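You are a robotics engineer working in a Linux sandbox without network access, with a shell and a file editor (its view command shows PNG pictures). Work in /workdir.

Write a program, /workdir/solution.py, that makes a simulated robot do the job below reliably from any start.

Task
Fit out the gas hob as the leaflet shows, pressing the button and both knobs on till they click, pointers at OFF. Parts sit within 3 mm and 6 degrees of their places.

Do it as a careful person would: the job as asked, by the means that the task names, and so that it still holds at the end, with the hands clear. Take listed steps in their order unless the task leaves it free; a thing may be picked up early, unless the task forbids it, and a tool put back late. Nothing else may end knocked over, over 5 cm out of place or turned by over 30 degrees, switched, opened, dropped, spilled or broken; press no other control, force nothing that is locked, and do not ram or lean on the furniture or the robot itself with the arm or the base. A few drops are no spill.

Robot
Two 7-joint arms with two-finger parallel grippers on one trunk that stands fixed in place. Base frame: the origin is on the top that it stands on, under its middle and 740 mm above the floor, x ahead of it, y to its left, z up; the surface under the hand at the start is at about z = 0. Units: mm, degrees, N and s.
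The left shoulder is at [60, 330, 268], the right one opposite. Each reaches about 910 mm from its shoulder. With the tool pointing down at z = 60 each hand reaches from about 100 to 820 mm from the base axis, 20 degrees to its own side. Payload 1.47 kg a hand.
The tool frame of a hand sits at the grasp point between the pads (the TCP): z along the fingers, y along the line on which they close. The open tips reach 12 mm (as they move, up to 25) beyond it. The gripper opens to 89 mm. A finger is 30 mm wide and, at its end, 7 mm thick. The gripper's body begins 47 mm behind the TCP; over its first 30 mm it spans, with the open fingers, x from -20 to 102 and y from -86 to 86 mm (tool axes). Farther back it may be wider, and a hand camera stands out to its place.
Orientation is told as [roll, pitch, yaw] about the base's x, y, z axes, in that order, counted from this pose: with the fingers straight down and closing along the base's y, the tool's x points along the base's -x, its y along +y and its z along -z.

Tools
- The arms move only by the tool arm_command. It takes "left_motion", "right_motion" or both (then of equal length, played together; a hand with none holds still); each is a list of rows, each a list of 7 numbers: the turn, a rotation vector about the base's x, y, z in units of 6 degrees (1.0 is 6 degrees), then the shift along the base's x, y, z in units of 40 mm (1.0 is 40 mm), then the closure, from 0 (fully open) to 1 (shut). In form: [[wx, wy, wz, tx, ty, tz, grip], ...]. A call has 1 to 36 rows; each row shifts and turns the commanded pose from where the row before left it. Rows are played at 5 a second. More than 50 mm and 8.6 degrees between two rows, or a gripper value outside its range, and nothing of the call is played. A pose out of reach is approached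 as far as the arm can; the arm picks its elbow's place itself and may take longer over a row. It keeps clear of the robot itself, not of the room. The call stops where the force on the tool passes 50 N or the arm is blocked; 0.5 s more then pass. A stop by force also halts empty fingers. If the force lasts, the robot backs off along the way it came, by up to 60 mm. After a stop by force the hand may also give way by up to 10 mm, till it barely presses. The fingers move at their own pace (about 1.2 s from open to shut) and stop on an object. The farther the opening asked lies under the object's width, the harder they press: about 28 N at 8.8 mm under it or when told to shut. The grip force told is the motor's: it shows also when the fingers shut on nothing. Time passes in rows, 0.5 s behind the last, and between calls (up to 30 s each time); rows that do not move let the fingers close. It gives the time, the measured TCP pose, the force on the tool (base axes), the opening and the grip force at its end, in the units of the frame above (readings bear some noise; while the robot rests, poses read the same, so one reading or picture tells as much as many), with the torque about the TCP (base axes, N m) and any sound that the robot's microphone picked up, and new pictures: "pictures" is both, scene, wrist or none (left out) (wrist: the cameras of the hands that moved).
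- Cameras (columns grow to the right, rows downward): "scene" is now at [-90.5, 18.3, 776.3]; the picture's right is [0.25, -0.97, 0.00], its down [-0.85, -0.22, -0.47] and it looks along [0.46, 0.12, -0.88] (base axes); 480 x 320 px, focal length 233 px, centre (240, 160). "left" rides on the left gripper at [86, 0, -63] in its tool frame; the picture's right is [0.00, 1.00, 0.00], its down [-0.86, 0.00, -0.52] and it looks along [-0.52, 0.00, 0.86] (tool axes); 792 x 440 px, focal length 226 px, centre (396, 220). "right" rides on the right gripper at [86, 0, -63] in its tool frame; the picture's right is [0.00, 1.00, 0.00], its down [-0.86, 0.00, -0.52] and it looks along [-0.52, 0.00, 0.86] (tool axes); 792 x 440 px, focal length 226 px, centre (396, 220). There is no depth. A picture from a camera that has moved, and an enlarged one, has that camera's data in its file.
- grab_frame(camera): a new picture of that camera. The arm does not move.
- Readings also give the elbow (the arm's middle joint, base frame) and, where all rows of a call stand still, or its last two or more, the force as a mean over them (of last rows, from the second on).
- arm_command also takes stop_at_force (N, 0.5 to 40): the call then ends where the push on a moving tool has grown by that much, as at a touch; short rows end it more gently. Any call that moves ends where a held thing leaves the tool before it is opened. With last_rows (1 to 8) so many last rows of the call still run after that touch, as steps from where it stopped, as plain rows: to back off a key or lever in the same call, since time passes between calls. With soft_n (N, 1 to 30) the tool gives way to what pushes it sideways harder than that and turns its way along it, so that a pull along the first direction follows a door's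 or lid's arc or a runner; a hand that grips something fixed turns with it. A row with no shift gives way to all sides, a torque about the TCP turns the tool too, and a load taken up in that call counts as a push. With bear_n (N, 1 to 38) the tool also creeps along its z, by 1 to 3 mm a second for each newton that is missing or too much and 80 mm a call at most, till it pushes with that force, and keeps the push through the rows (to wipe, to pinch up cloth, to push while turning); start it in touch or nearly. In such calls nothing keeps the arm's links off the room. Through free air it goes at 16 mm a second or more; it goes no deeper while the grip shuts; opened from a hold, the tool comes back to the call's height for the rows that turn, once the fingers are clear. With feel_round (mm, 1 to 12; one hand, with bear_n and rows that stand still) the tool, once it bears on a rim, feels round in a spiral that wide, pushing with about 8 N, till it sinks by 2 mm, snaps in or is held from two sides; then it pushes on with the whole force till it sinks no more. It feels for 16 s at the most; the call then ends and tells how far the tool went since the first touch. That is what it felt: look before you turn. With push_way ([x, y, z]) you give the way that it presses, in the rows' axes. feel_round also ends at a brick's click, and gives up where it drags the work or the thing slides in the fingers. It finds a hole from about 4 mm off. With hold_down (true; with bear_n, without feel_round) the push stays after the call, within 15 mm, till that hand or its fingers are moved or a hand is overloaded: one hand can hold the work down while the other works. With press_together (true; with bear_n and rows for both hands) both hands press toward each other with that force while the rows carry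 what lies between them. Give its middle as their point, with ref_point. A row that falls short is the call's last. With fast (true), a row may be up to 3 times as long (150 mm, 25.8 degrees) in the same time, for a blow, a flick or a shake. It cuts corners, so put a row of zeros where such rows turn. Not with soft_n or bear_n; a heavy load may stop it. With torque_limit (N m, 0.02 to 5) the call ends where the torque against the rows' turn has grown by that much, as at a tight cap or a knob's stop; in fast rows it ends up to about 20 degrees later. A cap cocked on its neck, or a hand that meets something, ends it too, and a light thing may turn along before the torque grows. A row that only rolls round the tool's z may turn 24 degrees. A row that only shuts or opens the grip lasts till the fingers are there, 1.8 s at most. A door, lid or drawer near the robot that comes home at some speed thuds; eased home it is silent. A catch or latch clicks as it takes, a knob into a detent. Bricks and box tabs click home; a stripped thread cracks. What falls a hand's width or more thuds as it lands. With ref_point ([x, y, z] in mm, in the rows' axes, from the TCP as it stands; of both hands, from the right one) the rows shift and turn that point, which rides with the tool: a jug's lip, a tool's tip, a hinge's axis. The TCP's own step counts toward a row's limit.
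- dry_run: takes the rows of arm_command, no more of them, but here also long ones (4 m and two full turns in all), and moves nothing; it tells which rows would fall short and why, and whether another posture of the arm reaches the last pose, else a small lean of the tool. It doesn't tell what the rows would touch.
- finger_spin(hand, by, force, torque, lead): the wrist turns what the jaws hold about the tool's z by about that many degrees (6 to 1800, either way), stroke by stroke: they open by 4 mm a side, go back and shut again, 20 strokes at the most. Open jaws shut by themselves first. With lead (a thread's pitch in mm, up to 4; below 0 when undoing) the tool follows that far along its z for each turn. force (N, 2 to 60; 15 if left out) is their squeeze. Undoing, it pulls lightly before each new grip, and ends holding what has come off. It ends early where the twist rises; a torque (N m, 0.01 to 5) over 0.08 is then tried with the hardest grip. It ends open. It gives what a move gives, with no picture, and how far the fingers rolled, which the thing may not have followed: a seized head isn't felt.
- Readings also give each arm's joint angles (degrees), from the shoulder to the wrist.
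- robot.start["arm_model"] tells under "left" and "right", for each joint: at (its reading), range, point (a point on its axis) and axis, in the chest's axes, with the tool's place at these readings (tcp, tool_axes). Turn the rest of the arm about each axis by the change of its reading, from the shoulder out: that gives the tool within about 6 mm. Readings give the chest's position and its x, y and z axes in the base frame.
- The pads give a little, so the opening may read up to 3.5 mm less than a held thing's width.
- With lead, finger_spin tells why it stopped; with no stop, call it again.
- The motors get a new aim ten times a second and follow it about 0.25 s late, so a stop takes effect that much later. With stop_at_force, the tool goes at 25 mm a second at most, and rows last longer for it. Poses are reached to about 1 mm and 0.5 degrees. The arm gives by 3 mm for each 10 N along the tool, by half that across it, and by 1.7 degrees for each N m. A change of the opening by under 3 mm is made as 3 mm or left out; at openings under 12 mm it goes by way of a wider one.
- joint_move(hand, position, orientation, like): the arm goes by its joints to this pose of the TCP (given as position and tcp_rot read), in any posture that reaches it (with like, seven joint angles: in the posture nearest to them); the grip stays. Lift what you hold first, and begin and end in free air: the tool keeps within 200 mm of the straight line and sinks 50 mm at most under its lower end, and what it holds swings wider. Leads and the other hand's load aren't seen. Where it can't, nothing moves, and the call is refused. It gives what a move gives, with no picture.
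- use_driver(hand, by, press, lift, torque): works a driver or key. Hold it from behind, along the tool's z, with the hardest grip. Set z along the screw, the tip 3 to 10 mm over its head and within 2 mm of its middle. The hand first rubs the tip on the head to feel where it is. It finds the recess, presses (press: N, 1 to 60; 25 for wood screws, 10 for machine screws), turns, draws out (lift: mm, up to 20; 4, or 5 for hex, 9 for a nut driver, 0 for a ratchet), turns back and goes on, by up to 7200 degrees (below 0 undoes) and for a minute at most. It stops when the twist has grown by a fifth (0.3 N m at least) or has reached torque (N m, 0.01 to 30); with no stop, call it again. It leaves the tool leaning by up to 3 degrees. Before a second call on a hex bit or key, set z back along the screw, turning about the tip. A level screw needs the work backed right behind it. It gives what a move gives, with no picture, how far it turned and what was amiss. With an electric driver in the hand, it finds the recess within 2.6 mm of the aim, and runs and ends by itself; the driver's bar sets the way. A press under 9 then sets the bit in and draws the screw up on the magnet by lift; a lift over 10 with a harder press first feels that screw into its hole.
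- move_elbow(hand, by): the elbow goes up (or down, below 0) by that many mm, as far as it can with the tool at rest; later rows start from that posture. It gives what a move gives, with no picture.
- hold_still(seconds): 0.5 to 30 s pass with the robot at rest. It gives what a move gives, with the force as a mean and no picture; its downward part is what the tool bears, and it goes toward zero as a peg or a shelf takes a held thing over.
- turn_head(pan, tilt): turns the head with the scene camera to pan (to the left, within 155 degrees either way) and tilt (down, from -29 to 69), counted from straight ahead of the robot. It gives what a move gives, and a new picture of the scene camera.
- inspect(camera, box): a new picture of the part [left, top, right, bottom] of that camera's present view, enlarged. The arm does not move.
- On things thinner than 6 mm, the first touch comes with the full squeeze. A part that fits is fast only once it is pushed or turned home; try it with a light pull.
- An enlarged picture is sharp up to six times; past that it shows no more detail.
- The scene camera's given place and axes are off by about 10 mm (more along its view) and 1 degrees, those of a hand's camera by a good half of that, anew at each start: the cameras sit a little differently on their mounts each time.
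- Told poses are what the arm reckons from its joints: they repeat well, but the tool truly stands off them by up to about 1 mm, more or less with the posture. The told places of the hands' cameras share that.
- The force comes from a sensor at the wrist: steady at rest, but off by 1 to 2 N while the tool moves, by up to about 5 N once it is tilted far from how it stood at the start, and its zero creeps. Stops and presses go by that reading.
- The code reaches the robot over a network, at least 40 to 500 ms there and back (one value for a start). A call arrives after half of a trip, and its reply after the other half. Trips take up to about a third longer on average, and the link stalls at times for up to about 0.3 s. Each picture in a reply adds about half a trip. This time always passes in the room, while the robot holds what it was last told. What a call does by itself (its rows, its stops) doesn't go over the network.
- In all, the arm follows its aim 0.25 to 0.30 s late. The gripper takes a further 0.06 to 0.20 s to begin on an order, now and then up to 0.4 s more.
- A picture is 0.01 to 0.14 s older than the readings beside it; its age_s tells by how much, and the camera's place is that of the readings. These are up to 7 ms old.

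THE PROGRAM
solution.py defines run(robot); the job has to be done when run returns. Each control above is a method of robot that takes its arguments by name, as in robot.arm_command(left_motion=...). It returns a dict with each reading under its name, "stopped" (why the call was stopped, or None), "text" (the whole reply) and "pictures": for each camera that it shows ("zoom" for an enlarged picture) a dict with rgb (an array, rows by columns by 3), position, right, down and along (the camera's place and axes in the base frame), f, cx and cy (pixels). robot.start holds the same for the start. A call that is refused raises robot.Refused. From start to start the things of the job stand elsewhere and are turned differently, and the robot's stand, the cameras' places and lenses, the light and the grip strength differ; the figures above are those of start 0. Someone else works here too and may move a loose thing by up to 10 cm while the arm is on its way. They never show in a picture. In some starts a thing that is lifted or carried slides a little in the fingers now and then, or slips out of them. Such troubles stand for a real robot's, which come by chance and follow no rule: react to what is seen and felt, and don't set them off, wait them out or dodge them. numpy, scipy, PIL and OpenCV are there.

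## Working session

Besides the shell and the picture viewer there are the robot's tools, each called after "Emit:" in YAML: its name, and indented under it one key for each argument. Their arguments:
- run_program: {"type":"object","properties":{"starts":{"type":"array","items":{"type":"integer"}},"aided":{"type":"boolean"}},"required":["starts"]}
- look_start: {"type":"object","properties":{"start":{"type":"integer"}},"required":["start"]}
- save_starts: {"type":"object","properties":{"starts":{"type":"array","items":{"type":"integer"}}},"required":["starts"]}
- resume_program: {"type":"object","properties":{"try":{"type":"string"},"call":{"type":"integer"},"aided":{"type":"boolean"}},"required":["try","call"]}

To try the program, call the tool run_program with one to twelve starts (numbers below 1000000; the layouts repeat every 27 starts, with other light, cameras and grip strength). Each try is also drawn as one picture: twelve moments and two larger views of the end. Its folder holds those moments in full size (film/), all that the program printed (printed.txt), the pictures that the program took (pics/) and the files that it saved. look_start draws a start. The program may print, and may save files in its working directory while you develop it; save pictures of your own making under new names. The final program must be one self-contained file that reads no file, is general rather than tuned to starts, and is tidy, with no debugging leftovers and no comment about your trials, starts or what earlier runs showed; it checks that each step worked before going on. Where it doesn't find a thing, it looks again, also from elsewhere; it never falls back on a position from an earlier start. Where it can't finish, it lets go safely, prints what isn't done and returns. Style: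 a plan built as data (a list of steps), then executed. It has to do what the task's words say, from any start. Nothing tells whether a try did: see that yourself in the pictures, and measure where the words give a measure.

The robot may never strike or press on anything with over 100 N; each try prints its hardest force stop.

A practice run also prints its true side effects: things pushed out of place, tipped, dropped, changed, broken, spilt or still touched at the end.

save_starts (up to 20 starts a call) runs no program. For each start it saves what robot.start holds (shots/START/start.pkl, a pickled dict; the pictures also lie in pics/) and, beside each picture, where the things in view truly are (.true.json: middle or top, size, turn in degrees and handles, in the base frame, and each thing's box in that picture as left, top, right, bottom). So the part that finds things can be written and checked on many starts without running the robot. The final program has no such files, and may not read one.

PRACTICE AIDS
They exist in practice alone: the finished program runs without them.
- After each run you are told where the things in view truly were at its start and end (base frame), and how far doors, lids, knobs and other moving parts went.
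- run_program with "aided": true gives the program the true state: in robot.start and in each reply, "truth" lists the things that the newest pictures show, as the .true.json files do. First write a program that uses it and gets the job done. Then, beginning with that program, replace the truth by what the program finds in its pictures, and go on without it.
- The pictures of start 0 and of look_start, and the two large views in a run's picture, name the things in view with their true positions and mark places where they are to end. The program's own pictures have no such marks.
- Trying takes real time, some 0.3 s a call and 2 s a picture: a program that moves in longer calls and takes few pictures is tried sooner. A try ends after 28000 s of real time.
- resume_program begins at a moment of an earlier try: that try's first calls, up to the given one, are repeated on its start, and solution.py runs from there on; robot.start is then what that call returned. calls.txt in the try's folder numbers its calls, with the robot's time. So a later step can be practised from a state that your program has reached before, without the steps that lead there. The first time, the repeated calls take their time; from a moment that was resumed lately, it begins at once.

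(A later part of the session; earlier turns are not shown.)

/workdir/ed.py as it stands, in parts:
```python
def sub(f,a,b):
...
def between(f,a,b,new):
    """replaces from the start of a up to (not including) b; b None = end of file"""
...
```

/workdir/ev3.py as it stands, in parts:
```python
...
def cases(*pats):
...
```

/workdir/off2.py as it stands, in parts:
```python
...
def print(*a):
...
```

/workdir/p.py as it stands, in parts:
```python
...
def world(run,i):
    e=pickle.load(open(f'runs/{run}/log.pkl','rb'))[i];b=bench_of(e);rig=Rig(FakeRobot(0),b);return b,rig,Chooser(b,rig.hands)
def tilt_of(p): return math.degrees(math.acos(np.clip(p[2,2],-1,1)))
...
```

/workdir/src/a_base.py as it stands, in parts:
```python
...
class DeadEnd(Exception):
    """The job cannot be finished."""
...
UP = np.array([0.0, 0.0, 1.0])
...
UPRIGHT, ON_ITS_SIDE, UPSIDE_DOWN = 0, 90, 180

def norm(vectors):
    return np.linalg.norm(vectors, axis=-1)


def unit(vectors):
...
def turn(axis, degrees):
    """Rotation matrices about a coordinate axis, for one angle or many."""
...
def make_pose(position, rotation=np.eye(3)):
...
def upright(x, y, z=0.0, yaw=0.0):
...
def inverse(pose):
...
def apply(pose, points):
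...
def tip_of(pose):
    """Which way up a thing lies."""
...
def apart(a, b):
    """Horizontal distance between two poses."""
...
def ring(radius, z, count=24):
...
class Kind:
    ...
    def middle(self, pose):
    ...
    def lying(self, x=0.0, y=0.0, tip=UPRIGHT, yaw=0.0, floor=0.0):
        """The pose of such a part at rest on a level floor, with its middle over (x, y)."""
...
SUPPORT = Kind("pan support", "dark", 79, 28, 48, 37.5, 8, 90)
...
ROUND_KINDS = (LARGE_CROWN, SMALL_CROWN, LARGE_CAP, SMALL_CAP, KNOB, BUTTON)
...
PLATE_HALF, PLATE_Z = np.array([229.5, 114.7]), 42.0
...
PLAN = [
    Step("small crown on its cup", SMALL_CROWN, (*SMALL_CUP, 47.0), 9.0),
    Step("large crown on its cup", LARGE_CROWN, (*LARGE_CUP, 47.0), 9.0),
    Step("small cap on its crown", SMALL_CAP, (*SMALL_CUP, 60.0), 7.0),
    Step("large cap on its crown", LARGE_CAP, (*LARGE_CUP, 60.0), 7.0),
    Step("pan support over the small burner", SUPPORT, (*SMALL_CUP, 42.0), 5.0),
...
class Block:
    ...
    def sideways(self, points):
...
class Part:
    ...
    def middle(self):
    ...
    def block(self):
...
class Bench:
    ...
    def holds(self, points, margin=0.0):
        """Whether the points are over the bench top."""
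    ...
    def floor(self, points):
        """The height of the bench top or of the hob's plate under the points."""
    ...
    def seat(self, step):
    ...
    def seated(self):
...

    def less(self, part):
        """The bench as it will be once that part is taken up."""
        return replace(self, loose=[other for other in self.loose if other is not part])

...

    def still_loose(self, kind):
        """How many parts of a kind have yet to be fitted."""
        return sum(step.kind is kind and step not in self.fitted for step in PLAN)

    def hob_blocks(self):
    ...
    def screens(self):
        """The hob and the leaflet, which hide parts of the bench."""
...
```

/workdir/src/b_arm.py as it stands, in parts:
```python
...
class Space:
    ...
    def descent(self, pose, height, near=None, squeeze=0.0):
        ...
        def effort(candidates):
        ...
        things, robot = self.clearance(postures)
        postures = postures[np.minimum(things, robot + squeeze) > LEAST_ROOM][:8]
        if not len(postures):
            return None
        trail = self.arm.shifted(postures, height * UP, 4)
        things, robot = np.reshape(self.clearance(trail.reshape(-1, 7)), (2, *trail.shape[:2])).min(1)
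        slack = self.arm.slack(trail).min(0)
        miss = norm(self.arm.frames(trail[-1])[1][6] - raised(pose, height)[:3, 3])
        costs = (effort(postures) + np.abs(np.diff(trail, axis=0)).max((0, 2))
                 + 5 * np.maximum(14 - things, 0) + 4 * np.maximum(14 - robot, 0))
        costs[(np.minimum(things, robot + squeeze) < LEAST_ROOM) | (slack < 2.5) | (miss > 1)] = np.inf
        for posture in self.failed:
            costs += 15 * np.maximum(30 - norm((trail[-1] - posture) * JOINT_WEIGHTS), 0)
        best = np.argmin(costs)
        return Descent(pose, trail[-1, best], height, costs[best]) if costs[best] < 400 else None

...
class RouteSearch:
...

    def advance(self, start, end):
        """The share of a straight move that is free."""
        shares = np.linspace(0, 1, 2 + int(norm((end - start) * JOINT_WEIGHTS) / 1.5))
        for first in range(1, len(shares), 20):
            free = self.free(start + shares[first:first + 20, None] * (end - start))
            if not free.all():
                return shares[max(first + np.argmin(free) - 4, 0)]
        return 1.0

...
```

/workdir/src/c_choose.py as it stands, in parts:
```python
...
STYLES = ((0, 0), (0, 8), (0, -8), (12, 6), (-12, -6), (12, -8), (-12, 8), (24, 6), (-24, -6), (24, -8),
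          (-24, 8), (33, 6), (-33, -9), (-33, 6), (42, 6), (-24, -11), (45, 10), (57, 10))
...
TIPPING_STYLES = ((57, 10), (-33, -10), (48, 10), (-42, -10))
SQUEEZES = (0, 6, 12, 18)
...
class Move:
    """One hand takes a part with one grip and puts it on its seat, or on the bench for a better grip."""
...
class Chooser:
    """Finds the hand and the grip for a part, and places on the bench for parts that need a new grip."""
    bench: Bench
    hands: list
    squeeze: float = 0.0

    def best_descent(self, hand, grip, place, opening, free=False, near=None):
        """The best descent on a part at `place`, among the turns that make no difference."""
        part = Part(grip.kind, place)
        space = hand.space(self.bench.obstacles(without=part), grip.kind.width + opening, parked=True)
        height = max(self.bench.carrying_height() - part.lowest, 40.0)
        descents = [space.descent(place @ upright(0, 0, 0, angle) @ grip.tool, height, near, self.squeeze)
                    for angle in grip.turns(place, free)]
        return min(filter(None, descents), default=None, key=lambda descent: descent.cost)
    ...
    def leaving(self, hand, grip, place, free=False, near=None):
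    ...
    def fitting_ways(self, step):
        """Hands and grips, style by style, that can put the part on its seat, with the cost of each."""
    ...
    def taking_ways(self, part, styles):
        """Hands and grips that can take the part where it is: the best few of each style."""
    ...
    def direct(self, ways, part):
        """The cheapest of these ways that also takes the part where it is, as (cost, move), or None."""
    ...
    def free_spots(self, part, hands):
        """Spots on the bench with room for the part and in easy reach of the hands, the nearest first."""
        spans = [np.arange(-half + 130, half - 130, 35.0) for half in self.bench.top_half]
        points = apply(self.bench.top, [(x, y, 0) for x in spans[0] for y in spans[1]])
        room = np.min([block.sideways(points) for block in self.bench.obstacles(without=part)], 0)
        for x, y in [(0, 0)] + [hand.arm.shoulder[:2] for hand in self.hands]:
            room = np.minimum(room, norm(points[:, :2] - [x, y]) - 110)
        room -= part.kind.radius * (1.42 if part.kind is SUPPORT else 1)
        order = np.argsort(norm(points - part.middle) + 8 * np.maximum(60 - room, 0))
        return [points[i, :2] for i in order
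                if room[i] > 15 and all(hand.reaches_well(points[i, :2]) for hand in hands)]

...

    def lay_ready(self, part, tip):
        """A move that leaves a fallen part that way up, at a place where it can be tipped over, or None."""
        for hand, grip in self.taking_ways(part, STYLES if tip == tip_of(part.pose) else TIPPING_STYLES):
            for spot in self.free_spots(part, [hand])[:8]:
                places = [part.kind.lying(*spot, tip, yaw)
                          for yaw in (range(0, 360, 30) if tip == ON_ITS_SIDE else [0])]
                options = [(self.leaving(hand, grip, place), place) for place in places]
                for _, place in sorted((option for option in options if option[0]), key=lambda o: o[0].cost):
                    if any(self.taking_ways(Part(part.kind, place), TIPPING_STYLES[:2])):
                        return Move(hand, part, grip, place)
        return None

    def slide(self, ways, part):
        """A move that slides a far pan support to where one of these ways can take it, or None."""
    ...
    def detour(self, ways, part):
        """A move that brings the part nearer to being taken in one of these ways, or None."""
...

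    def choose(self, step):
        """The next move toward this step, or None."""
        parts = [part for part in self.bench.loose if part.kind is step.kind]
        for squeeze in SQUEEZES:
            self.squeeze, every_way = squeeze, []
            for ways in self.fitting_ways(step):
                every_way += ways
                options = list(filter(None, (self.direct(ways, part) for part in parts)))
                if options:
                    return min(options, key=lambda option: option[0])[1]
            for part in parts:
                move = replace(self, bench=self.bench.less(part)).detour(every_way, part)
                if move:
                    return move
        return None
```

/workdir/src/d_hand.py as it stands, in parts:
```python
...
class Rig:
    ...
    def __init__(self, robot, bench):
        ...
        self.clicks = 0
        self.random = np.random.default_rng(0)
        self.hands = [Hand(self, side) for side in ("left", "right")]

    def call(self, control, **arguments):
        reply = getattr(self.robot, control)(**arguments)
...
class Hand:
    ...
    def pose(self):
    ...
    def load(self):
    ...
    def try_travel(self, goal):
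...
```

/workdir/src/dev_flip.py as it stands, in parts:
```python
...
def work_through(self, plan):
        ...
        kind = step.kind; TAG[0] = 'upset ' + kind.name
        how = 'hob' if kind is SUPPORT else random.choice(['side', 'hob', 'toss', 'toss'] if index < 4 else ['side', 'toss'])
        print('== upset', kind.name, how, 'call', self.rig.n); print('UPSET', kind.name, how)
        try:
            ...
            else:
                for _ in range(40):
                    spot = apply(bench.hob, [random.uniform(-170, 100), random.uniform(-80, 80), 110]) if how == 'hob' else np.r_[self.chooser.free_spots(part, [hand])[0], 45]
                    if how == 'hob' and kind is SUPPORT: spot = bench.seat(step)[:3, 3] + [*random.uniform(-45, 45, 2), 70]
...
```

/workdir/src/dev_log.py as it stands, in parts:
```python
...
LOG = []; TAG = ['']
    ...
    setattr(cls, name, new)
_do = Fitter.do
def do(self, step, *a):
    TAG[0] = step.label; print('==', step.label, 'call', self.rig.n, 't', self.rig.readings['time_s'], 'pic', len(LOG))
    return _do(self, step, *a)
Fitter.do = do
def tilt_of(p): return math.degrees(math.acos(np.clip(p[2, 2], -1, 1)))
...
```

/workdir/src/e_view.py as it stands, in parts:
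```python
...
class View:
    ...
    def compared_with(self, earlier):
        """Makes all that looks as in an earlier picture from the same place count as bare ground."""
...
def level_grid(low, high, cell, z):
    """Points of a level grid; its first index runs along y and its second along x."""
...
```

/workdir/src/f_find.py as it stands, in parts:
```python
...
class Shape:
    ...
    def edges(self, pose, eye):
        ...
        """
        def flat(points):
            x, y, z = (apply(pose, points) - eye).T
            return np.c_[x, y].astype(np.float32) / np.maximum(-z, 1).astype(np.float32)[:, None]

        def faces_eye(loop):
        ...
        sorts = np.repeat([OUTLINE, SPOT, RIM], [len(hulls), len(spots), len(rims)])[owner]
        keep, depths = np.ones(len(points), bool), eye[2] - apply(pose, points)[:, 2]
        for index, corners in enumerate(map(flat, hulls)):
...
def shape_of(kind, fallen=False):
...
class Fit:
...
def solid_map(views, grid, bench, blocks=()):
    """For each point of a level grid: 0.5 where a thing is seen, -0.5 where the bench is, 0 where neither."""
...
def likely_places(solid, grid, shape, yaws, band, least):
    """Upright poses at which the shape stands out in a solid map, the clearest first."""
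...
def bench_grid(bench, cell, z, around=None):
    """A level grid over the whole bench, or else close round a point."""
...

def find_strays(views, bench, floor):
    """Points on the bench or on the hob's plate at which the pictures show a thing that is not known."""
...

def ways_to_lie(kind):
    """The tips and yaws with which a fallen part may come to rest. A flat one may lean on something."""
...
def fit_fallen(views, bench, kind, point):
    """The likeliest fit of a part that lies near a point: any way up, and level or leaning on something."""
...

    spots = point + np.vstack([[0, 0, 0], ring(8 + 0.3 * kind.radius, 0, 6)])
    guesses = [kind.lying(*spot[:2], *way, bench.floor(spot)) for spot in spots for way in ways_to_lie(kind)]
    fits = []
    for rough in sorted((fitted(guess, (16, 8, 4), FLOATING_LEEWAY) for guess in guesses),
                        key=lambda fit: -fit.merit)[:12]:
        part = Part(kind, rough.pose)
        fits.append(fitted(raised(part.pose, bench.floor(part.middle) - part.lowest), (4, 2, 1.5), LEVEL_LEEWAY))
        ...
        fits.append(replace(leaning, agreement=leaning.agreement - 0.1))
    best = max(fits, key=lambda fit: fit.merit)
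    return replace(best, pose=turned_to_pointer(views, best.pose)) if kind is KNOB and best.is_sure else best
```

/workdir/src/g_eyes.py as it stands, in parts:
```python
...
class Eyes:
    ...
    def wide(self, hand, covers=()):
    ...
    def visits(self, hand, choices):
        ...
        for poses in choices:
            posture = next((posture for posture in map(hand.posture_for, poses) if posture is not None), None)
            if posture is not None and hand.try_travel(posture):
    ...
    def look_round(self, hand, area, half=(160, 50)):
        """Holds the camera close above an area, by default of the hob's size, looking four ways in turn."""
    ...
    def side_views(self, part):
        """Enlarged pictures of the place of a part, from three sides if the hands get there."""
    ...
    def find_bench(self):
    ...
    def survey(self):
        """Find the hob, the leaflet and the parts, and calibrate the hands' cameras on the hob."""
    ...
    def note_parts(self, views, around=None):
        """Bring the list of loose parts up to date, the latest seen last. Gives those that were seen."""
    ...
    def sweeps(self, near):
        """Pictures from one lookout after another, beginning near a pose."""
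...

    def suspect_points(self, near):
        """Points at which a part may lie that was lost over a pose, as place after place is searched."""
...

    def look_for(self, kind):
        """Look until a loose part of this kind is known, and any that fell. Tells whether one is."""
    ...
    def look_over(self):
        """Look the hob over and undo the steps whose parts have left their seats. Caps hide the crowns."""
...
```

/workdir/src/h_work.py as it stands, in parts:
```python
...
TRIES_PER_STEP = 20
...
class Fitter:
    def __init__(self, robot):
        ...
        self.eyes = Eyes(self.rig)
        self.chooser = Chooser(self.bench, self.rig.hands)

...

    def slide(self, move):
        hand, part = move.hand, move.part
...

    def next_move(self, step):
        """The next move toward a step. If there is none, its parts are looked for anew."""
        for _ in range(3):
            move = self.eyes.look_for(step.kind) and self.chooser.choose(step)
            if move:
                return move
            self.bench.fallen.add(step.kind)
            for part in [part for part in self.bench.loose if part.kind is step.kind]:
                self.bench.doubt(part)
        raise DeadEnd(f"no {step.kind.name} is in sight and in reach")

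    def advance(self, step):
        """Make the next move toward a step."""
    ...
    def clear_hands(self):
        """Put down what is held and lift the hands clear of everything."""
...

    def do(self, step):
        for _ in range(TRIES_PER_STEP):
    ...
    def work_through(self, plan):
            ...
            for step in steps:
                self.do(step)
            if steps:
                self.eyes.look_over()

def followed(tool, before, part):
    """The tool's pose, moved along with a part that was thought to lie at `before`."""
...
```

View /workdir/v/a.png

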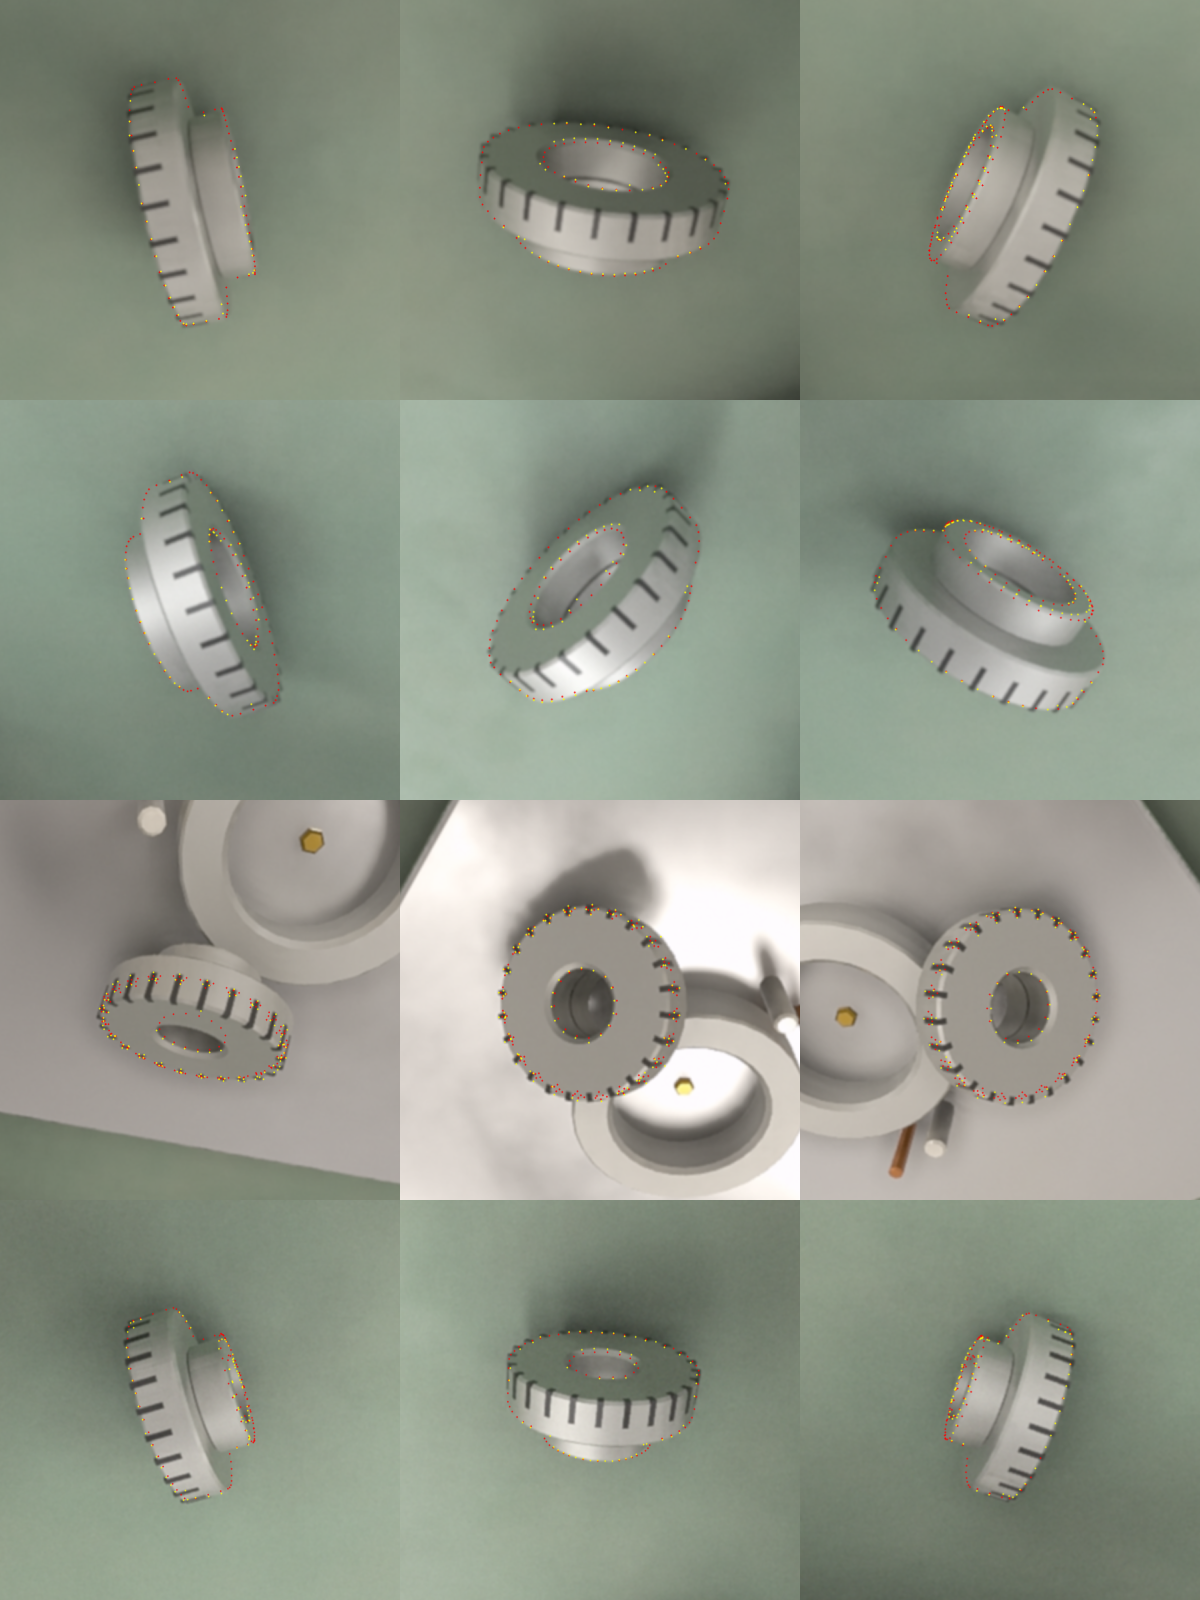

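```bash
cd /workdir && cat > x.py <<'E'
from ev3 import *
from multiprocessing import Pool
CS=[c for c in cases('029_start3','030')]
def job(k):
    r,i,kind,point,mv,b,T=CS[k];V=mv();out=[];L=pickle.load(open(f'runs/{r}/log.pkl','rb'))
    for other in ROUND_KINDS+(SUPPORT,):
        f=fit_fallen(V,b,other,point);m=other.middle(f.pose)
        true=[t for x in L[i-2:i+1] for t in x['truth'] if 'centre' in t and t['name'].endswith(other.name) and norm(m-t['centre'])<4]
        if f.sureness>.5 and not true or other is kind and not (true and f.is_sure and abs(true[0].get('tilt',0)-tilt_of(f.pose))<6): out.append(f'{r} {i} {kind.name} as {other.name} {f.sureness:.2f} sight {f.in_sight:.2f} tilt {tilt_of(f.pose):.0f} {m.round()} {T and T["centre"]}')
    return out
with Pool(2) as P_:
    for o in P_.imap(job,range(len(CS))):
        for l in o: print(l,flush=True)
E
timeout 570 python3 x.py | head -50
```

```text
029_start3 55 small burner cap as small burner crown 0.51 sight 1.00 tilt 154 [357.  98.  58.] [355.0, 96.0, 51.0]
029_start3 68 large burner cap as large burner cap 0.59 sight 1.00 tilt 14 [ 65. 125.   8.] [64.0, 124.0, 8.0]
030_start10 40 small burner cap as small burner crown 0.59 sight 1.00 tilt 180 [332. 349.  52.] [332.0, 349.0, 50.0]
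030_start4 24 small burner crown as small burner cap 0.51 sight 1.00 tilt 35 [363. 415.  62.] [363.0, 413.0, 58.0]
030_start4 40 small burner cap as large burner cap 0.58 sight 0.46 tilt 26 [322. 361.  37.] [318.0, 360.0, 51.0]
030_start4 64 spark button as spark button 0.48 sight 1.00 tilt 81 [453. 492.  89.] [454.0, 492.0, 89.0]
030_start7 46 large burner cap as large burner crown 0.54 sight 1.00 tilt 180 [264.  42.  10.] [264.0, 42.0, 8.0]
030_start8 40 small burner cap as small burner crown 0.54 sight 1.00 tilt 180 [241. 212.  52.] [241.0, 212.0, 50.0]
030_start9 40 small burner cap as small burner crown 0.60 sight 1.00 tilt 180 [168. 160.  10.] [168.0, 160.0, 8.0]
```

```bash
cd /workdir && cat > x.py <<'E'
from ed import *
# bench
between('a_base.py','    def less(self, part):','    def still_loose','''    def astray_on_hob(self):
        """The loose parts that lie on the hob or lean on it."""
        return [part for part in self.loose if part.block.top > PLATE_Z + 10
                and self.hob_blocks()[0].sideways(part.middle) < part.kind.radius]

    def less(self, *parts):
        """The bench as it will be once those parts are taken up."""
        return replace(self, loose=[part for part in self.loose if part not in parts], fitted=[
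            step for step in self.fitted if not any(np.allclose(part.pose, self.seat(step)) for part in parts)])

    def forget(self, part):
        rest, self.last_seen[part.kind] = self.less(part), upright(*part.middle[:2])
        self.loose, self.fitted = rest.loose, rest.fitted

    def doubt(self, part):
        """The part may have fallen, rolled or tipped over from there."""
        self.forget(part)
        self.fallen.add(part.kind)

    def undo(self, step):
        self.doubt(Part(step.kind, self.seat(step)))

''')
sub('b_arm.py','''        costs = (effort(postures) + np.abs(np.diff(trail, axis=0)).max((0, 2))
''','''        costs = (effort(postures) + np.abs(np.diff(trail, axis=0)).max((0, 2)) + 300 * abs(pose[Z, Y])
''')
# chooser
between('c_choose.py','    def lay_ready(self, part, tip):','    def slide(','''    def lay_ready(self, part, tip):
        """A move that leaves a part that way up, at a place where it can be taken or tipped over, or None."""
        for hand, grip in self.taking_ways(part, STYLES if tip == tip_of(part.pose) else TIPPING_STYLES):
            for spot in self.free_spots(part, [hand])[:8]:
                places = [part.kind.lying(*spot, tip, yaw)
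                          for yaw in (range(0, 360, 30) if tip == ON_ITS_SIDE else [0])]
                options = [(self.leaving(hand, grip, place, free=True), place) for place in places]
                for _, place in sorted((option for option in options if option[0]), key=lambda o: o[0].cost):
                    if tip == UPRIGHT or any(self.taking_ways(Part(part.kind, place), TIPPING_STYLES[:2])):
                        return Move(hand, part, grip, place)
        return None

''')
between('c_choose.py','    def choose(self, step):',None,'''    def without(self, *parts):
        return replace(self, bench=self.bench.less(*parts))

    def toward_seat(self, step, parts):
        """A move that brings one of these parts onto the step's seat or nearer to it, or None."""
        every_way = []
        for ways in self.without(*parts).fitting_ways(step):
            every_way += ways
            options = list(filter(None, (self.direct(ways, part) for part in parts)))
            if options:
                return min(options, key=lambda option: option[0])[1]
        return first(self.without(part).detour(every_way, part) for part in parts)

    def aside(self, parts):
        """A move that takes one of these parts out of the way, or None."""
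        return first(self.without(part).lay_ready(part, tip_of(part.pose)) for part in parts)

    def crowding(self, part):
        """The parts that stand close round one and can be taken away, the nearest first."""
        others = self.bench.less(part).loose + [other for other in self.bench.seated() if other.kind is SUPPORT]
        gaps = {other: other.block.sideways(part.middle) - part.kind.radius for other in others}
        return sorted((other for other in others if gaps[other] < 40), key=gaps.get)

    def choose(self, step):
        """The next move toward this step, or None. What lies astray on the hob comes first."""
        astray = self.bench.astray_on_hob()
        parts = [part for part in astray or self.bench.loose if part.kind is step.kind]
        for self.squeeze in SQUEEZES:
            move = self.toward_seat(step, parts) if parts else self.aside(astray)
            if move:
                return move
        self.squeeze = 0
        return first(self.aside(self.crowding(part)) for part in parts or astray)

''')
sub('c_choose.py','''        for self.squeeze in SQUEEZES:
''','''        for squeeze in SQUEEZES:
            self.squeeze = squeeze
''')
sub('a_base.py','''def norm(vectors):''','''def first(results):
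    """The first result that is not None."""
    return next((result for result in results if result is not None), None)


def norm(vectors):''')
sub('b_arm.py','''        for first in range(1, len(shares), 20):
            free = self.free(start + shares[first:first + 20, None] * (end - start))
            if not free.all():
                return shares[max(first + np.argmin(free) - 4, 0)]''','''        for index in range(1, len(shares), 20):
            free = self.free(start + shares[index:index + 20, None] * (end - start))
            if not free.all():
                return shares[max(index + np.argmin(free) - 4, 0)]''')
sub('g_eyes.py','next((posture for posture in map(hand.posture_for, poses) if posture is not None), None)','first(map(hand.posture_for, poses))')
# shapes seen from any side
sub('f_find.py','''        def flat(points):
            x, y, z = (apply(pose, points) - eye).T
            return np.c_[x, y].astype(np.float32) / np.maximum(-z, 1).astype(np.float32)[:, None]
''','''        ahead = unit(pose[:3, 3] - eye) if np.abs(self.solids[0]).max() < 50 else -UP
        right = unit(np.cross(ahead, [0.1, 1, 0.2]))
        to_eye = inverse(make_pose(eye, np.c_[right, np.cross(right, ahead), -ahead])) @ pose

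        def flat(points):
            seen = apply(to_eye, points).astype(np.float32)
            return seen[:, :2] / np.maximum(-seen[:, 2:], 1)
''')
sub('f_find.py','eye[2] - apply(pose, points)[:, 2]','-apply(to_eye, points)[:, 2]')
between('f_find.py','def find_strays(','def ways_to_lie','''def find_strays(views, bench, kind, floor):
    """Points on the bench or on the hob's plate at which the pictures show a thing that may be of that kind."""
    grid, known = bench_grid(bench, 4, floor + (34 if kind is SUPPORT else 14)), bench.loose + bench.seated()
    solid = solid_map(views, grid, bench, bench.screens()) * bench.holds(grid, 20) * (bench.floor(grid) == floor)
    if kind is SUPPORT:
        places = likely_places(solid, grid, shape_of(kind), range(0, 90, 4), 8, 0.2)[:4]
        return [place[:3, 3] for place in places if all(apart(place, part.pose) > 15 for part in known)]
    strange = cv2.blur(solid, (4, 4)) > 0.22
    for part in known:
        strange &= (part.kind is SUPPORT) | (part.block.sideways(grid) > 10)
    middles = cv2.connectedComponentsWithStats(cv2.dilate(strange.astype(np.uint8), np.ones((3, 3))))[3]
    return [grid[round(i), round(j)] for j, i in middles[1:]]


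''')
sub('f_find.py','''    spots = point + np.vstack([[0, 0, 0], ring(8 + 0.3 * kind.radius, 0, 6)])
''','''    rings = [ring(n * (8 + 0.3 * kind.radius), 0, 6 * n) for n in ((1, 2, 3) if kind is SUPPORT else (1,))]
    spots = point + np.vstack([[0, 0, 0], *rings])
''')
between('g_eyes.py','    def suspect_points(','    def look_for(','''    def suspect_points(self, kind):
        """Points at which a fallen part may lie, as place after place is searched, and at last all the hob."""
        def nearest_first(points):
            return sorted(points, key=lambda point: norm(point - near[:3, 3]))

        def strays(views, floor):
            return nearest_first(point for point in find_strays(views, self.bench, kind, floor)
                                 if norm(point[:2] - self.rig.feet).min() > 70)[:6]

        near = self.bench.last_seen.get(kind, self.bench.top)
        yield near[:3, 3]
        hand = self.rig.working_hand
        yield from strays([self.wide(hand) for _ in self.look_round(hand, near, (120, 120))], 0)
        yield from strays([self.wide(hand).compared_with(earlier)
                           for posture, earlier in self.bare_hob[hand] if hand.try_travel(posture)], PLATE_Z)
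        for views in self.sweeps(near):
            self.note_parts(views)
            yield from strays(views, 0)
        plate = level_grid(25 - PLATE_HALF, PLATE_HALF, 45, PLATE_Z)
        yield from nearest_first(apply(self.bench.hob, plate.reshape(-1, 3)))

    def find_fallen(self, kind):
        """Search for a part that may lie any way up, with a close look at each suspect point."""
        bench, examined = self.bench, []
        for point in self.suspect_points(kind):
            if any(norm((point - other)[:2]) < 15 for other in examined):
                continue
            examined.append(point)
            views = self.side_views(Part(kind, upright(*point[:2], bench.floor(point))))
            fit = fit_fallen(views, bench, kind, point)
            if fit.is_sure:
                bench.loose.append(Part(kind, fit.pose))
                bench.fallen.remove(kind)
                return

''')
sub('f_find.py','''    fits = []
    for rough in sorted((fitted(guess, (16, 8, 4), FLOATING_LEEWAY) for guess in guesses),
                        key=lambda fit: -fit.merit)[:12]:
''','''    roughs, fits = (fitted(guess, (16, 8, 4), FLOATING_LEEWAY) for guess in guesses), [Fit(guesses[0])]
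    for rough in sorted(filter(is_new, roughs), key=lambda fit: -fit.merit)[:12]:
''')
sub('f_find.py','''    rings = [ring(n''','''    def is_new(fit):
        return all(norm(kind.middle(fit.pose) - part.middle) > 8
                   for part in bench.loose + bench.seated() if part.kind is kind)

    rings = [ring(n''')
sub('f_find.py','''    best = max(fits, key=lambda fit: fit.merit)
    return replace(best''','''    best = max(filter(is_new, fits), key=lambda fit: fit.merit, default=Fit(guesses[0]))
    return replace(best''')
sub('f_find.py','for guess in guesses), [Fit(guesses[0])]','for guess in guesses), []')
sub('d_hand.py','''        self.hands = [Hand(self, side) for side in ("left", "right")]
''','''        self.hands = [Hand(self, side) for side in ("left", "right")]
        self.feet = np.array([(0, 0)] + [hand.arm.shoulder[:2] for hand in self.hands])     # of mast and arms
''')
sub('c_choose.py','''        for x, y in [(0, 0)] + [hand.arm.shoulder[:2] for hand in self.hands]:
            room = np.minimum(room, norm(points[:, :2] - [x, y]) - 110)
''','''        room = np.minimum(room, cdist(points[:, :2], self.feet).min(1) - 110)
''')
sub('c_choose.py','''    hands: list
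''','''    hands: list
    feet: np.ndarray
''')
sub('h_work.py','Chooser(self.bench, self.rig.hands)','Chooser(self.bench, self.rig.hands, self.rig.feet)')
between('h_work.py','    def next_move(','    def advance(','''    def next_move(self, step):
        """The next move toward a step. If there is none, its parts are looked for anew."""
        for _ in range(2):
            move = self.eyes.look_for(step.kind) and self.chooser.choose(step)
            if move:
                return move
            self.bench.fallen.add(step.kind)
            for part in [part for part in self.bench.loose if part.kind is step.kind]:
                self.bench.doubt(part)
        raise DeadEnd(f"no {step.kind.name} is in sight and in reach")

''')
between('h_work.py','    def do(self, step):','def followed(','''    def attempt(self, step):
        try:
            self.advance(step)
        except Setback as setback:
            print(f"{step.label}: {setback}")
            self.clear_hands()
            if isinstance(setback, HobMoved):
                self.eyes.survey()

    def work_through(self, plan):
        """Work on the first step that is not done, until a last look shows that all are."""
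        self.eyes.find_bench()
        self.eyes.survey()
        tries = dict.fromkeys(plan, 0)
        while step := first(step for step in plan if step not in self.bench.fitted):
            tries[step] += 1
            if tries[step] > TRIES_PER_STEP:
                raise DeadEnd(f"giving up on this step: {step.label}")
            self.attempt(step)
            if len(self.bench.fitted) == len(plan):
                self.eyes.look_over()


''')
sub('dev_log.py','''_do = Fitter.do
def do(self, step, *a):
    TAG[0] = step.label; print('==', step.label, 'call', self.rig.n, 't', self.rig.readings['time_s'], 'pic', len(LOG))
    return _do(self, step, *a)
Fitter.do = do''','''_do = Fitter.attempt
def do(self, step, *a):
    if TAG[0] != step.label: print('==', step.label, 'call', self.rig.n, 't', self.rig.readings['time_s'], 'pic', len(LOG))
    TAG[0] = step.label
    return _do(self, step, *a)
Fitter.attempt = do''')
sub('dev_flip.py','''        self.do(step)
''','''        for _ in range(20):
            todo = first(s for s in plan[:index + 1] if s not in bench.fitted)
            if todo: self.attempt(todo)
''')
sub('dev_flip.py',"else ['side', 'toss'])","else ['hob', 'hob', 'toss'])")
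sub('dev_flip.py',"random.uniform(-80, 80), 110]","random.uniform(-80, 80), 110 + 5 * (index > 5)]")
E
python3 x.py && sed -i 's/Chooser(b,rig.hands)/Chooser(b,rig.hands,rig.feet)/' p.py && python3 build.py log flip && python3 -c "import solution" && python3 ev3.py all 029_start3 030_start7 | cut -c1-120 && cat > x.py <<'E'
from p import *
b,rig,ch=world('029_start3',107)
b.loose.append(Part(SUPPORT,make_pose([288,205,54],turn(Z,-16)@turn(X,-7))))
t=time.time();m=ch.choose(PLAN[5]);print(m and (m.hand.side,m.onward),time.time()-t)
E
python3 x.py
```

```text
029_start3 22 small burner crown sure 0.82 merit 1.02 tilt 0 (0, array([-0.,  0.,  0.])) 5.3s 
029_start3 42 large burner crown sure 0.83 merit 1.03 tilt 0 (0, array([-1.,  1.,  0.])) 5.3s 
029_start3 55 small burner cap sure 0.75 merit 0.75 tilt 17 (16, array([-0.,  0.,  1.])) 2.6s 
029_start3 68 large burner cap sure 0.59 merit 0.59 tilt 14 (0, array([ 1.,  1., -0.])) 2.6s <<<<
029_start3 75 large burner cap sure 0.89 merit 0.89 tilt 0 (0, array([-1., -0.,  0.])) 2.7s 
029_start3 89 pan support sure 0.97 merit 0.97 tilt 0 (0, array([-0., -0., -0.])) 9.5s 
029_start3 104 pan support sure 0.73 merit 0.73 tilt 7 (7, array([-1., -0.,  0.])) 9.7s 
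029_start3 107 pan support sure 0.74 merit 0.74 tilt 7 (7, array([-1.,  0., -0.])) 10.8s 
029_start3 110 pan support sure 0.74 merit 0.74 tilt 7 (7, array([-1., -0., -0.])) 11.0s 
030_start7 22 small burner crown sure 0.85 merit 1.05 tilt 0 (0, array([-0.,  0.,  0.])) 6.0s 
030_start7 30 large burner crown sure 0.76 merit 0.94 tilt 6 (6, array([-0.,  0.,  1.])) 5.8s 
030_start7 38 small burner cap sure 0.73 merit 0.73 tilt 7 (10, array([-0.,  0.,  2.])) 2.7s 
030_start7 46 large burner cap sure 0.82 merit 1.02 tilt 180 (180, array([-1.,  0.,  0.])) 3.0s 
030_start7 54 knob sure 0.88 merit 0.96 tilt 90 (90, array([-1.,  0.,  0.])) 1.7s 
030_start7 62 spark button sure 0.93 merit 1.10 tilt 180 (180, array([0., 0., 0.])) 1.6s 
('right', None) 0.4008674621582031
```

Emit:
run_program:
  starts: [0,3,4,10]
  aided: true

```text
start 0: the program ran to its end; ended at 1415 s after 774 calls; force stops 0; side effects: none; picture: runs/031_start0/film.png
truly, at the start (base frame, mm): gas hob middle [306.0, 206.0, 33.0], turned -89.0 degrees; large burner crown middle [173.0, 491.0, 10.0], turned -77.0 degrees; large burner cap middle [315.0, 646.0, 8.0], turned 74.0 degrees; pan support middle [492.0, 572.0, 24.0], turned 42.0 degrees; small burner crown middle [127.0, -104.0, 10.0], turned 141.0 degrees; small burner cap middle [113.0, -200.0, 8.0], turned -56.0 degrees; pan support middle [399.0, -222.0, 24.0], turned 4.0 degrees; hob knob middle [393.0, -72.0, 12.0], turned 6.0 degrees; spark button middle [234.0, -216.0, 9.0], turned 167.0 degrees; gas hob leaflet middle [661.0, 216.0, 133.0], turned -90.0 degrees
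truly, at the end (base frame, mm): gas hob middle [306.0, 206.0, 33.0], turned -89.0 degrees; large burner crown middle [304.0, 342.0, 57.0], turned -75.0 degrees; large burner cap middle [304.0, 343.0, 68.0], turned -71.0 degrees; pan support middle [307.0, 164.0, 66.0], turned -89.0 degrees; small burner crown middle [307.0, 164.0, 57.0], turned 16.0 degrees; small burner cap middle [307.0, 164.0, 68.0], turned 4.0 degrees; pan support middle [304.0, 341.0, 66.0], turned -89.0 degrees; hob knob middle [279.0, 111.0, 60.0], turned 92.0 degrees; hob knob middle [380.0, 24.0, 56.0], turned -88.0 degrees; spark button middle [234.0, -216.0, 9.0], turned 167.0 degrees; gas hob leaflet middle [661.0, 216.0, 133.0], turned -90.0 degrees

start 3: the program ran to its end; ended at 1354 s after 672 calls; force stops 1, the hardest at 131 N; side effects: none; picture: runs/031_start3/film.png
truly, at the start (base frame, mm): gas hob middle [324.0, 105.0, 33.0], turned -86.0 degrees; large burner cap middle [56.0, 133.0, 8.0], turned 143.0 degrees; pan support middle [487.0, 480.0, 24.0], turned -148.0 degrees; small burner crown middle [93.0, -127.0, 10.0], turned -85.0 degrees; small burner cap middle [218.0, -255.0, 8.0], turned -90.0 degrees; pan support middle [482.0, -246.0, 24.0], turned 110.0 degrees; hob knob middle [156.0, 258.0, 12.0], turned -71.0 degrees; hob knob middle [332.0, -268.0, 12.0], turned -31.0 degrees; spark button middle [239.0, -200.0, 9.0], turned -22.0 degrees; gas hob leaflet middle [659.0, 106.0, 133.0], turned -91.0 degrees
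truly, at the end (base frame, mm): gas hob middle [324.0, 105.0, 33.0], turned -86.0 degrees; large burner crown middle [314.0, 240.0, 57.0], turned 65.0 degrees; large burner cap middle [314.0, 240.0, 68.0], turned -126.0 degrees; pan support middle [315.0, 239.0, 66.0], turned -176.0 degrees; small burner crown middle [326.0, 63.0, 57.0], turned 50.0 degrees; small burner cap middle [327.0, 62.0, 68.0], turned -56.0 degrees; pan support middle [327.0, 62.0, 66.0], turned 94.0 degrees; hob knob middle [156.0, 258.0, 12.0], turned -71.0 degrees; hob knob middle [332.0, 63.0, 94.0], turned -2.0 degrees; spark button middle [239.0, -200.0, 9.0], turned -22.0 degrees

start 4: the program ran to its end; ended at 1379 s after 828 calls; force stops 0; side effects: none; picture: runs/031_start4/film.png
truly, at the start (base frame, mm): gas hob middle [385.0, 406.0, 33.0], turned -129.0 degrees; large burner crown middle [430.0, 737.0, 10.0], turned 108.0 degrees; large burner cap middle [548.0, 644.0, 8.0], turned 140.0 degrees; pan support middle [825.0, 486.0, 24.0], turned -115.0 degrees; small burner crown middle [105.0, 203.0, 10.0], turned 154.0 degrees; small burner cap middle [356.0, 70.0, 8.0], turned -89.0 degrees; pan support middle [290.0, -97.0, 24.0], turned 106.0 degrees; hob knob middle [326.0, 625.0, 12.0], turned -37.0 degrees; hob knob middle [167.0, 81.0, 12.0], turned 154.0 degrees; spark button middle [49.0, 94.0, 9.0], turned 2.0 degrees; gas hob leaflet middle [662.0, 196.0, 133.0], turned -130.0 degrees
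truly, at the end (base frame, mm): gas hob middle [385.0, 406.0, 33.0], turned -129.0 degrees; small burner crown middle [360.0, 372.0, 57.0], turned -158.0 degrees; small burner cap middle [359.0, 372.0, 75.0], turned 173.0 degrees; pan support middle [358.0, 373.0, 66.0], turned -128.0 degrees; hob knob middle [269.0, 264.0, 56.0], turned -129.0 degrees; hob knob middle [327.0, 218.0, 56.0], turned -128.0 degrees; spark button middle [213.0, 309.0, 53.0], turned 161.0 degrees

start 10: the program ran to its end; ended at 1516 s after 882 calls; force stops 0; side effects: none; picture: runs/031_start10/film.png
truly, at the start (base frame, mm): gas hob middle [269.0, 395.0, 33.0], turned -84.0 degrees; large burner crown middle [257.0, 719.0, 10.0], turned -65.0 degrees; large burner cap middle [38.0, 673.0, 8.0], turned -171.0 degrees; pan support middle [427.0, 750.0, 24.0], turned 178.0 degrees; small burner crown middle [114.0, 168.0, 10.0], turned 166.0 degrees; small burner cap middle [201.0, 63.0, 8.0], turned 61.0 degrees; pan support middle [595.0, 79.0, 24.0], turned 55.0 degrees; hob knob middle [97.0, 819.0, 12.0], turned 6.0 degrees; hob knob middle [324.0, 73.0, 12.0], turned -141.0 degrees; spark button middle [394.0, 133.0, 9.0], turned -127.0 degrees; gas hob leaflet middle [531.0, 428.0, 133.0], turned -94.0 degrees
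truly, at the end (base frame, mm): gas hob middle [269.0, 395.0, 33.0], turned -84.0 degrees; large burner cap middle [255.0, 530.0, 68.0], turned 35.0 degrees; pan support middle [256.0, 529.0, 66.0], turned -84.0 degrees; small burner cap middle [274.0, 353.0, 68.0], turned 141.0 degrees; pan support middle [274.0, 354.0, 66.0], turned 6.0 degrees; hob knob middle [287.0, 213.0, 56.0], turned -84.0 degrees
```

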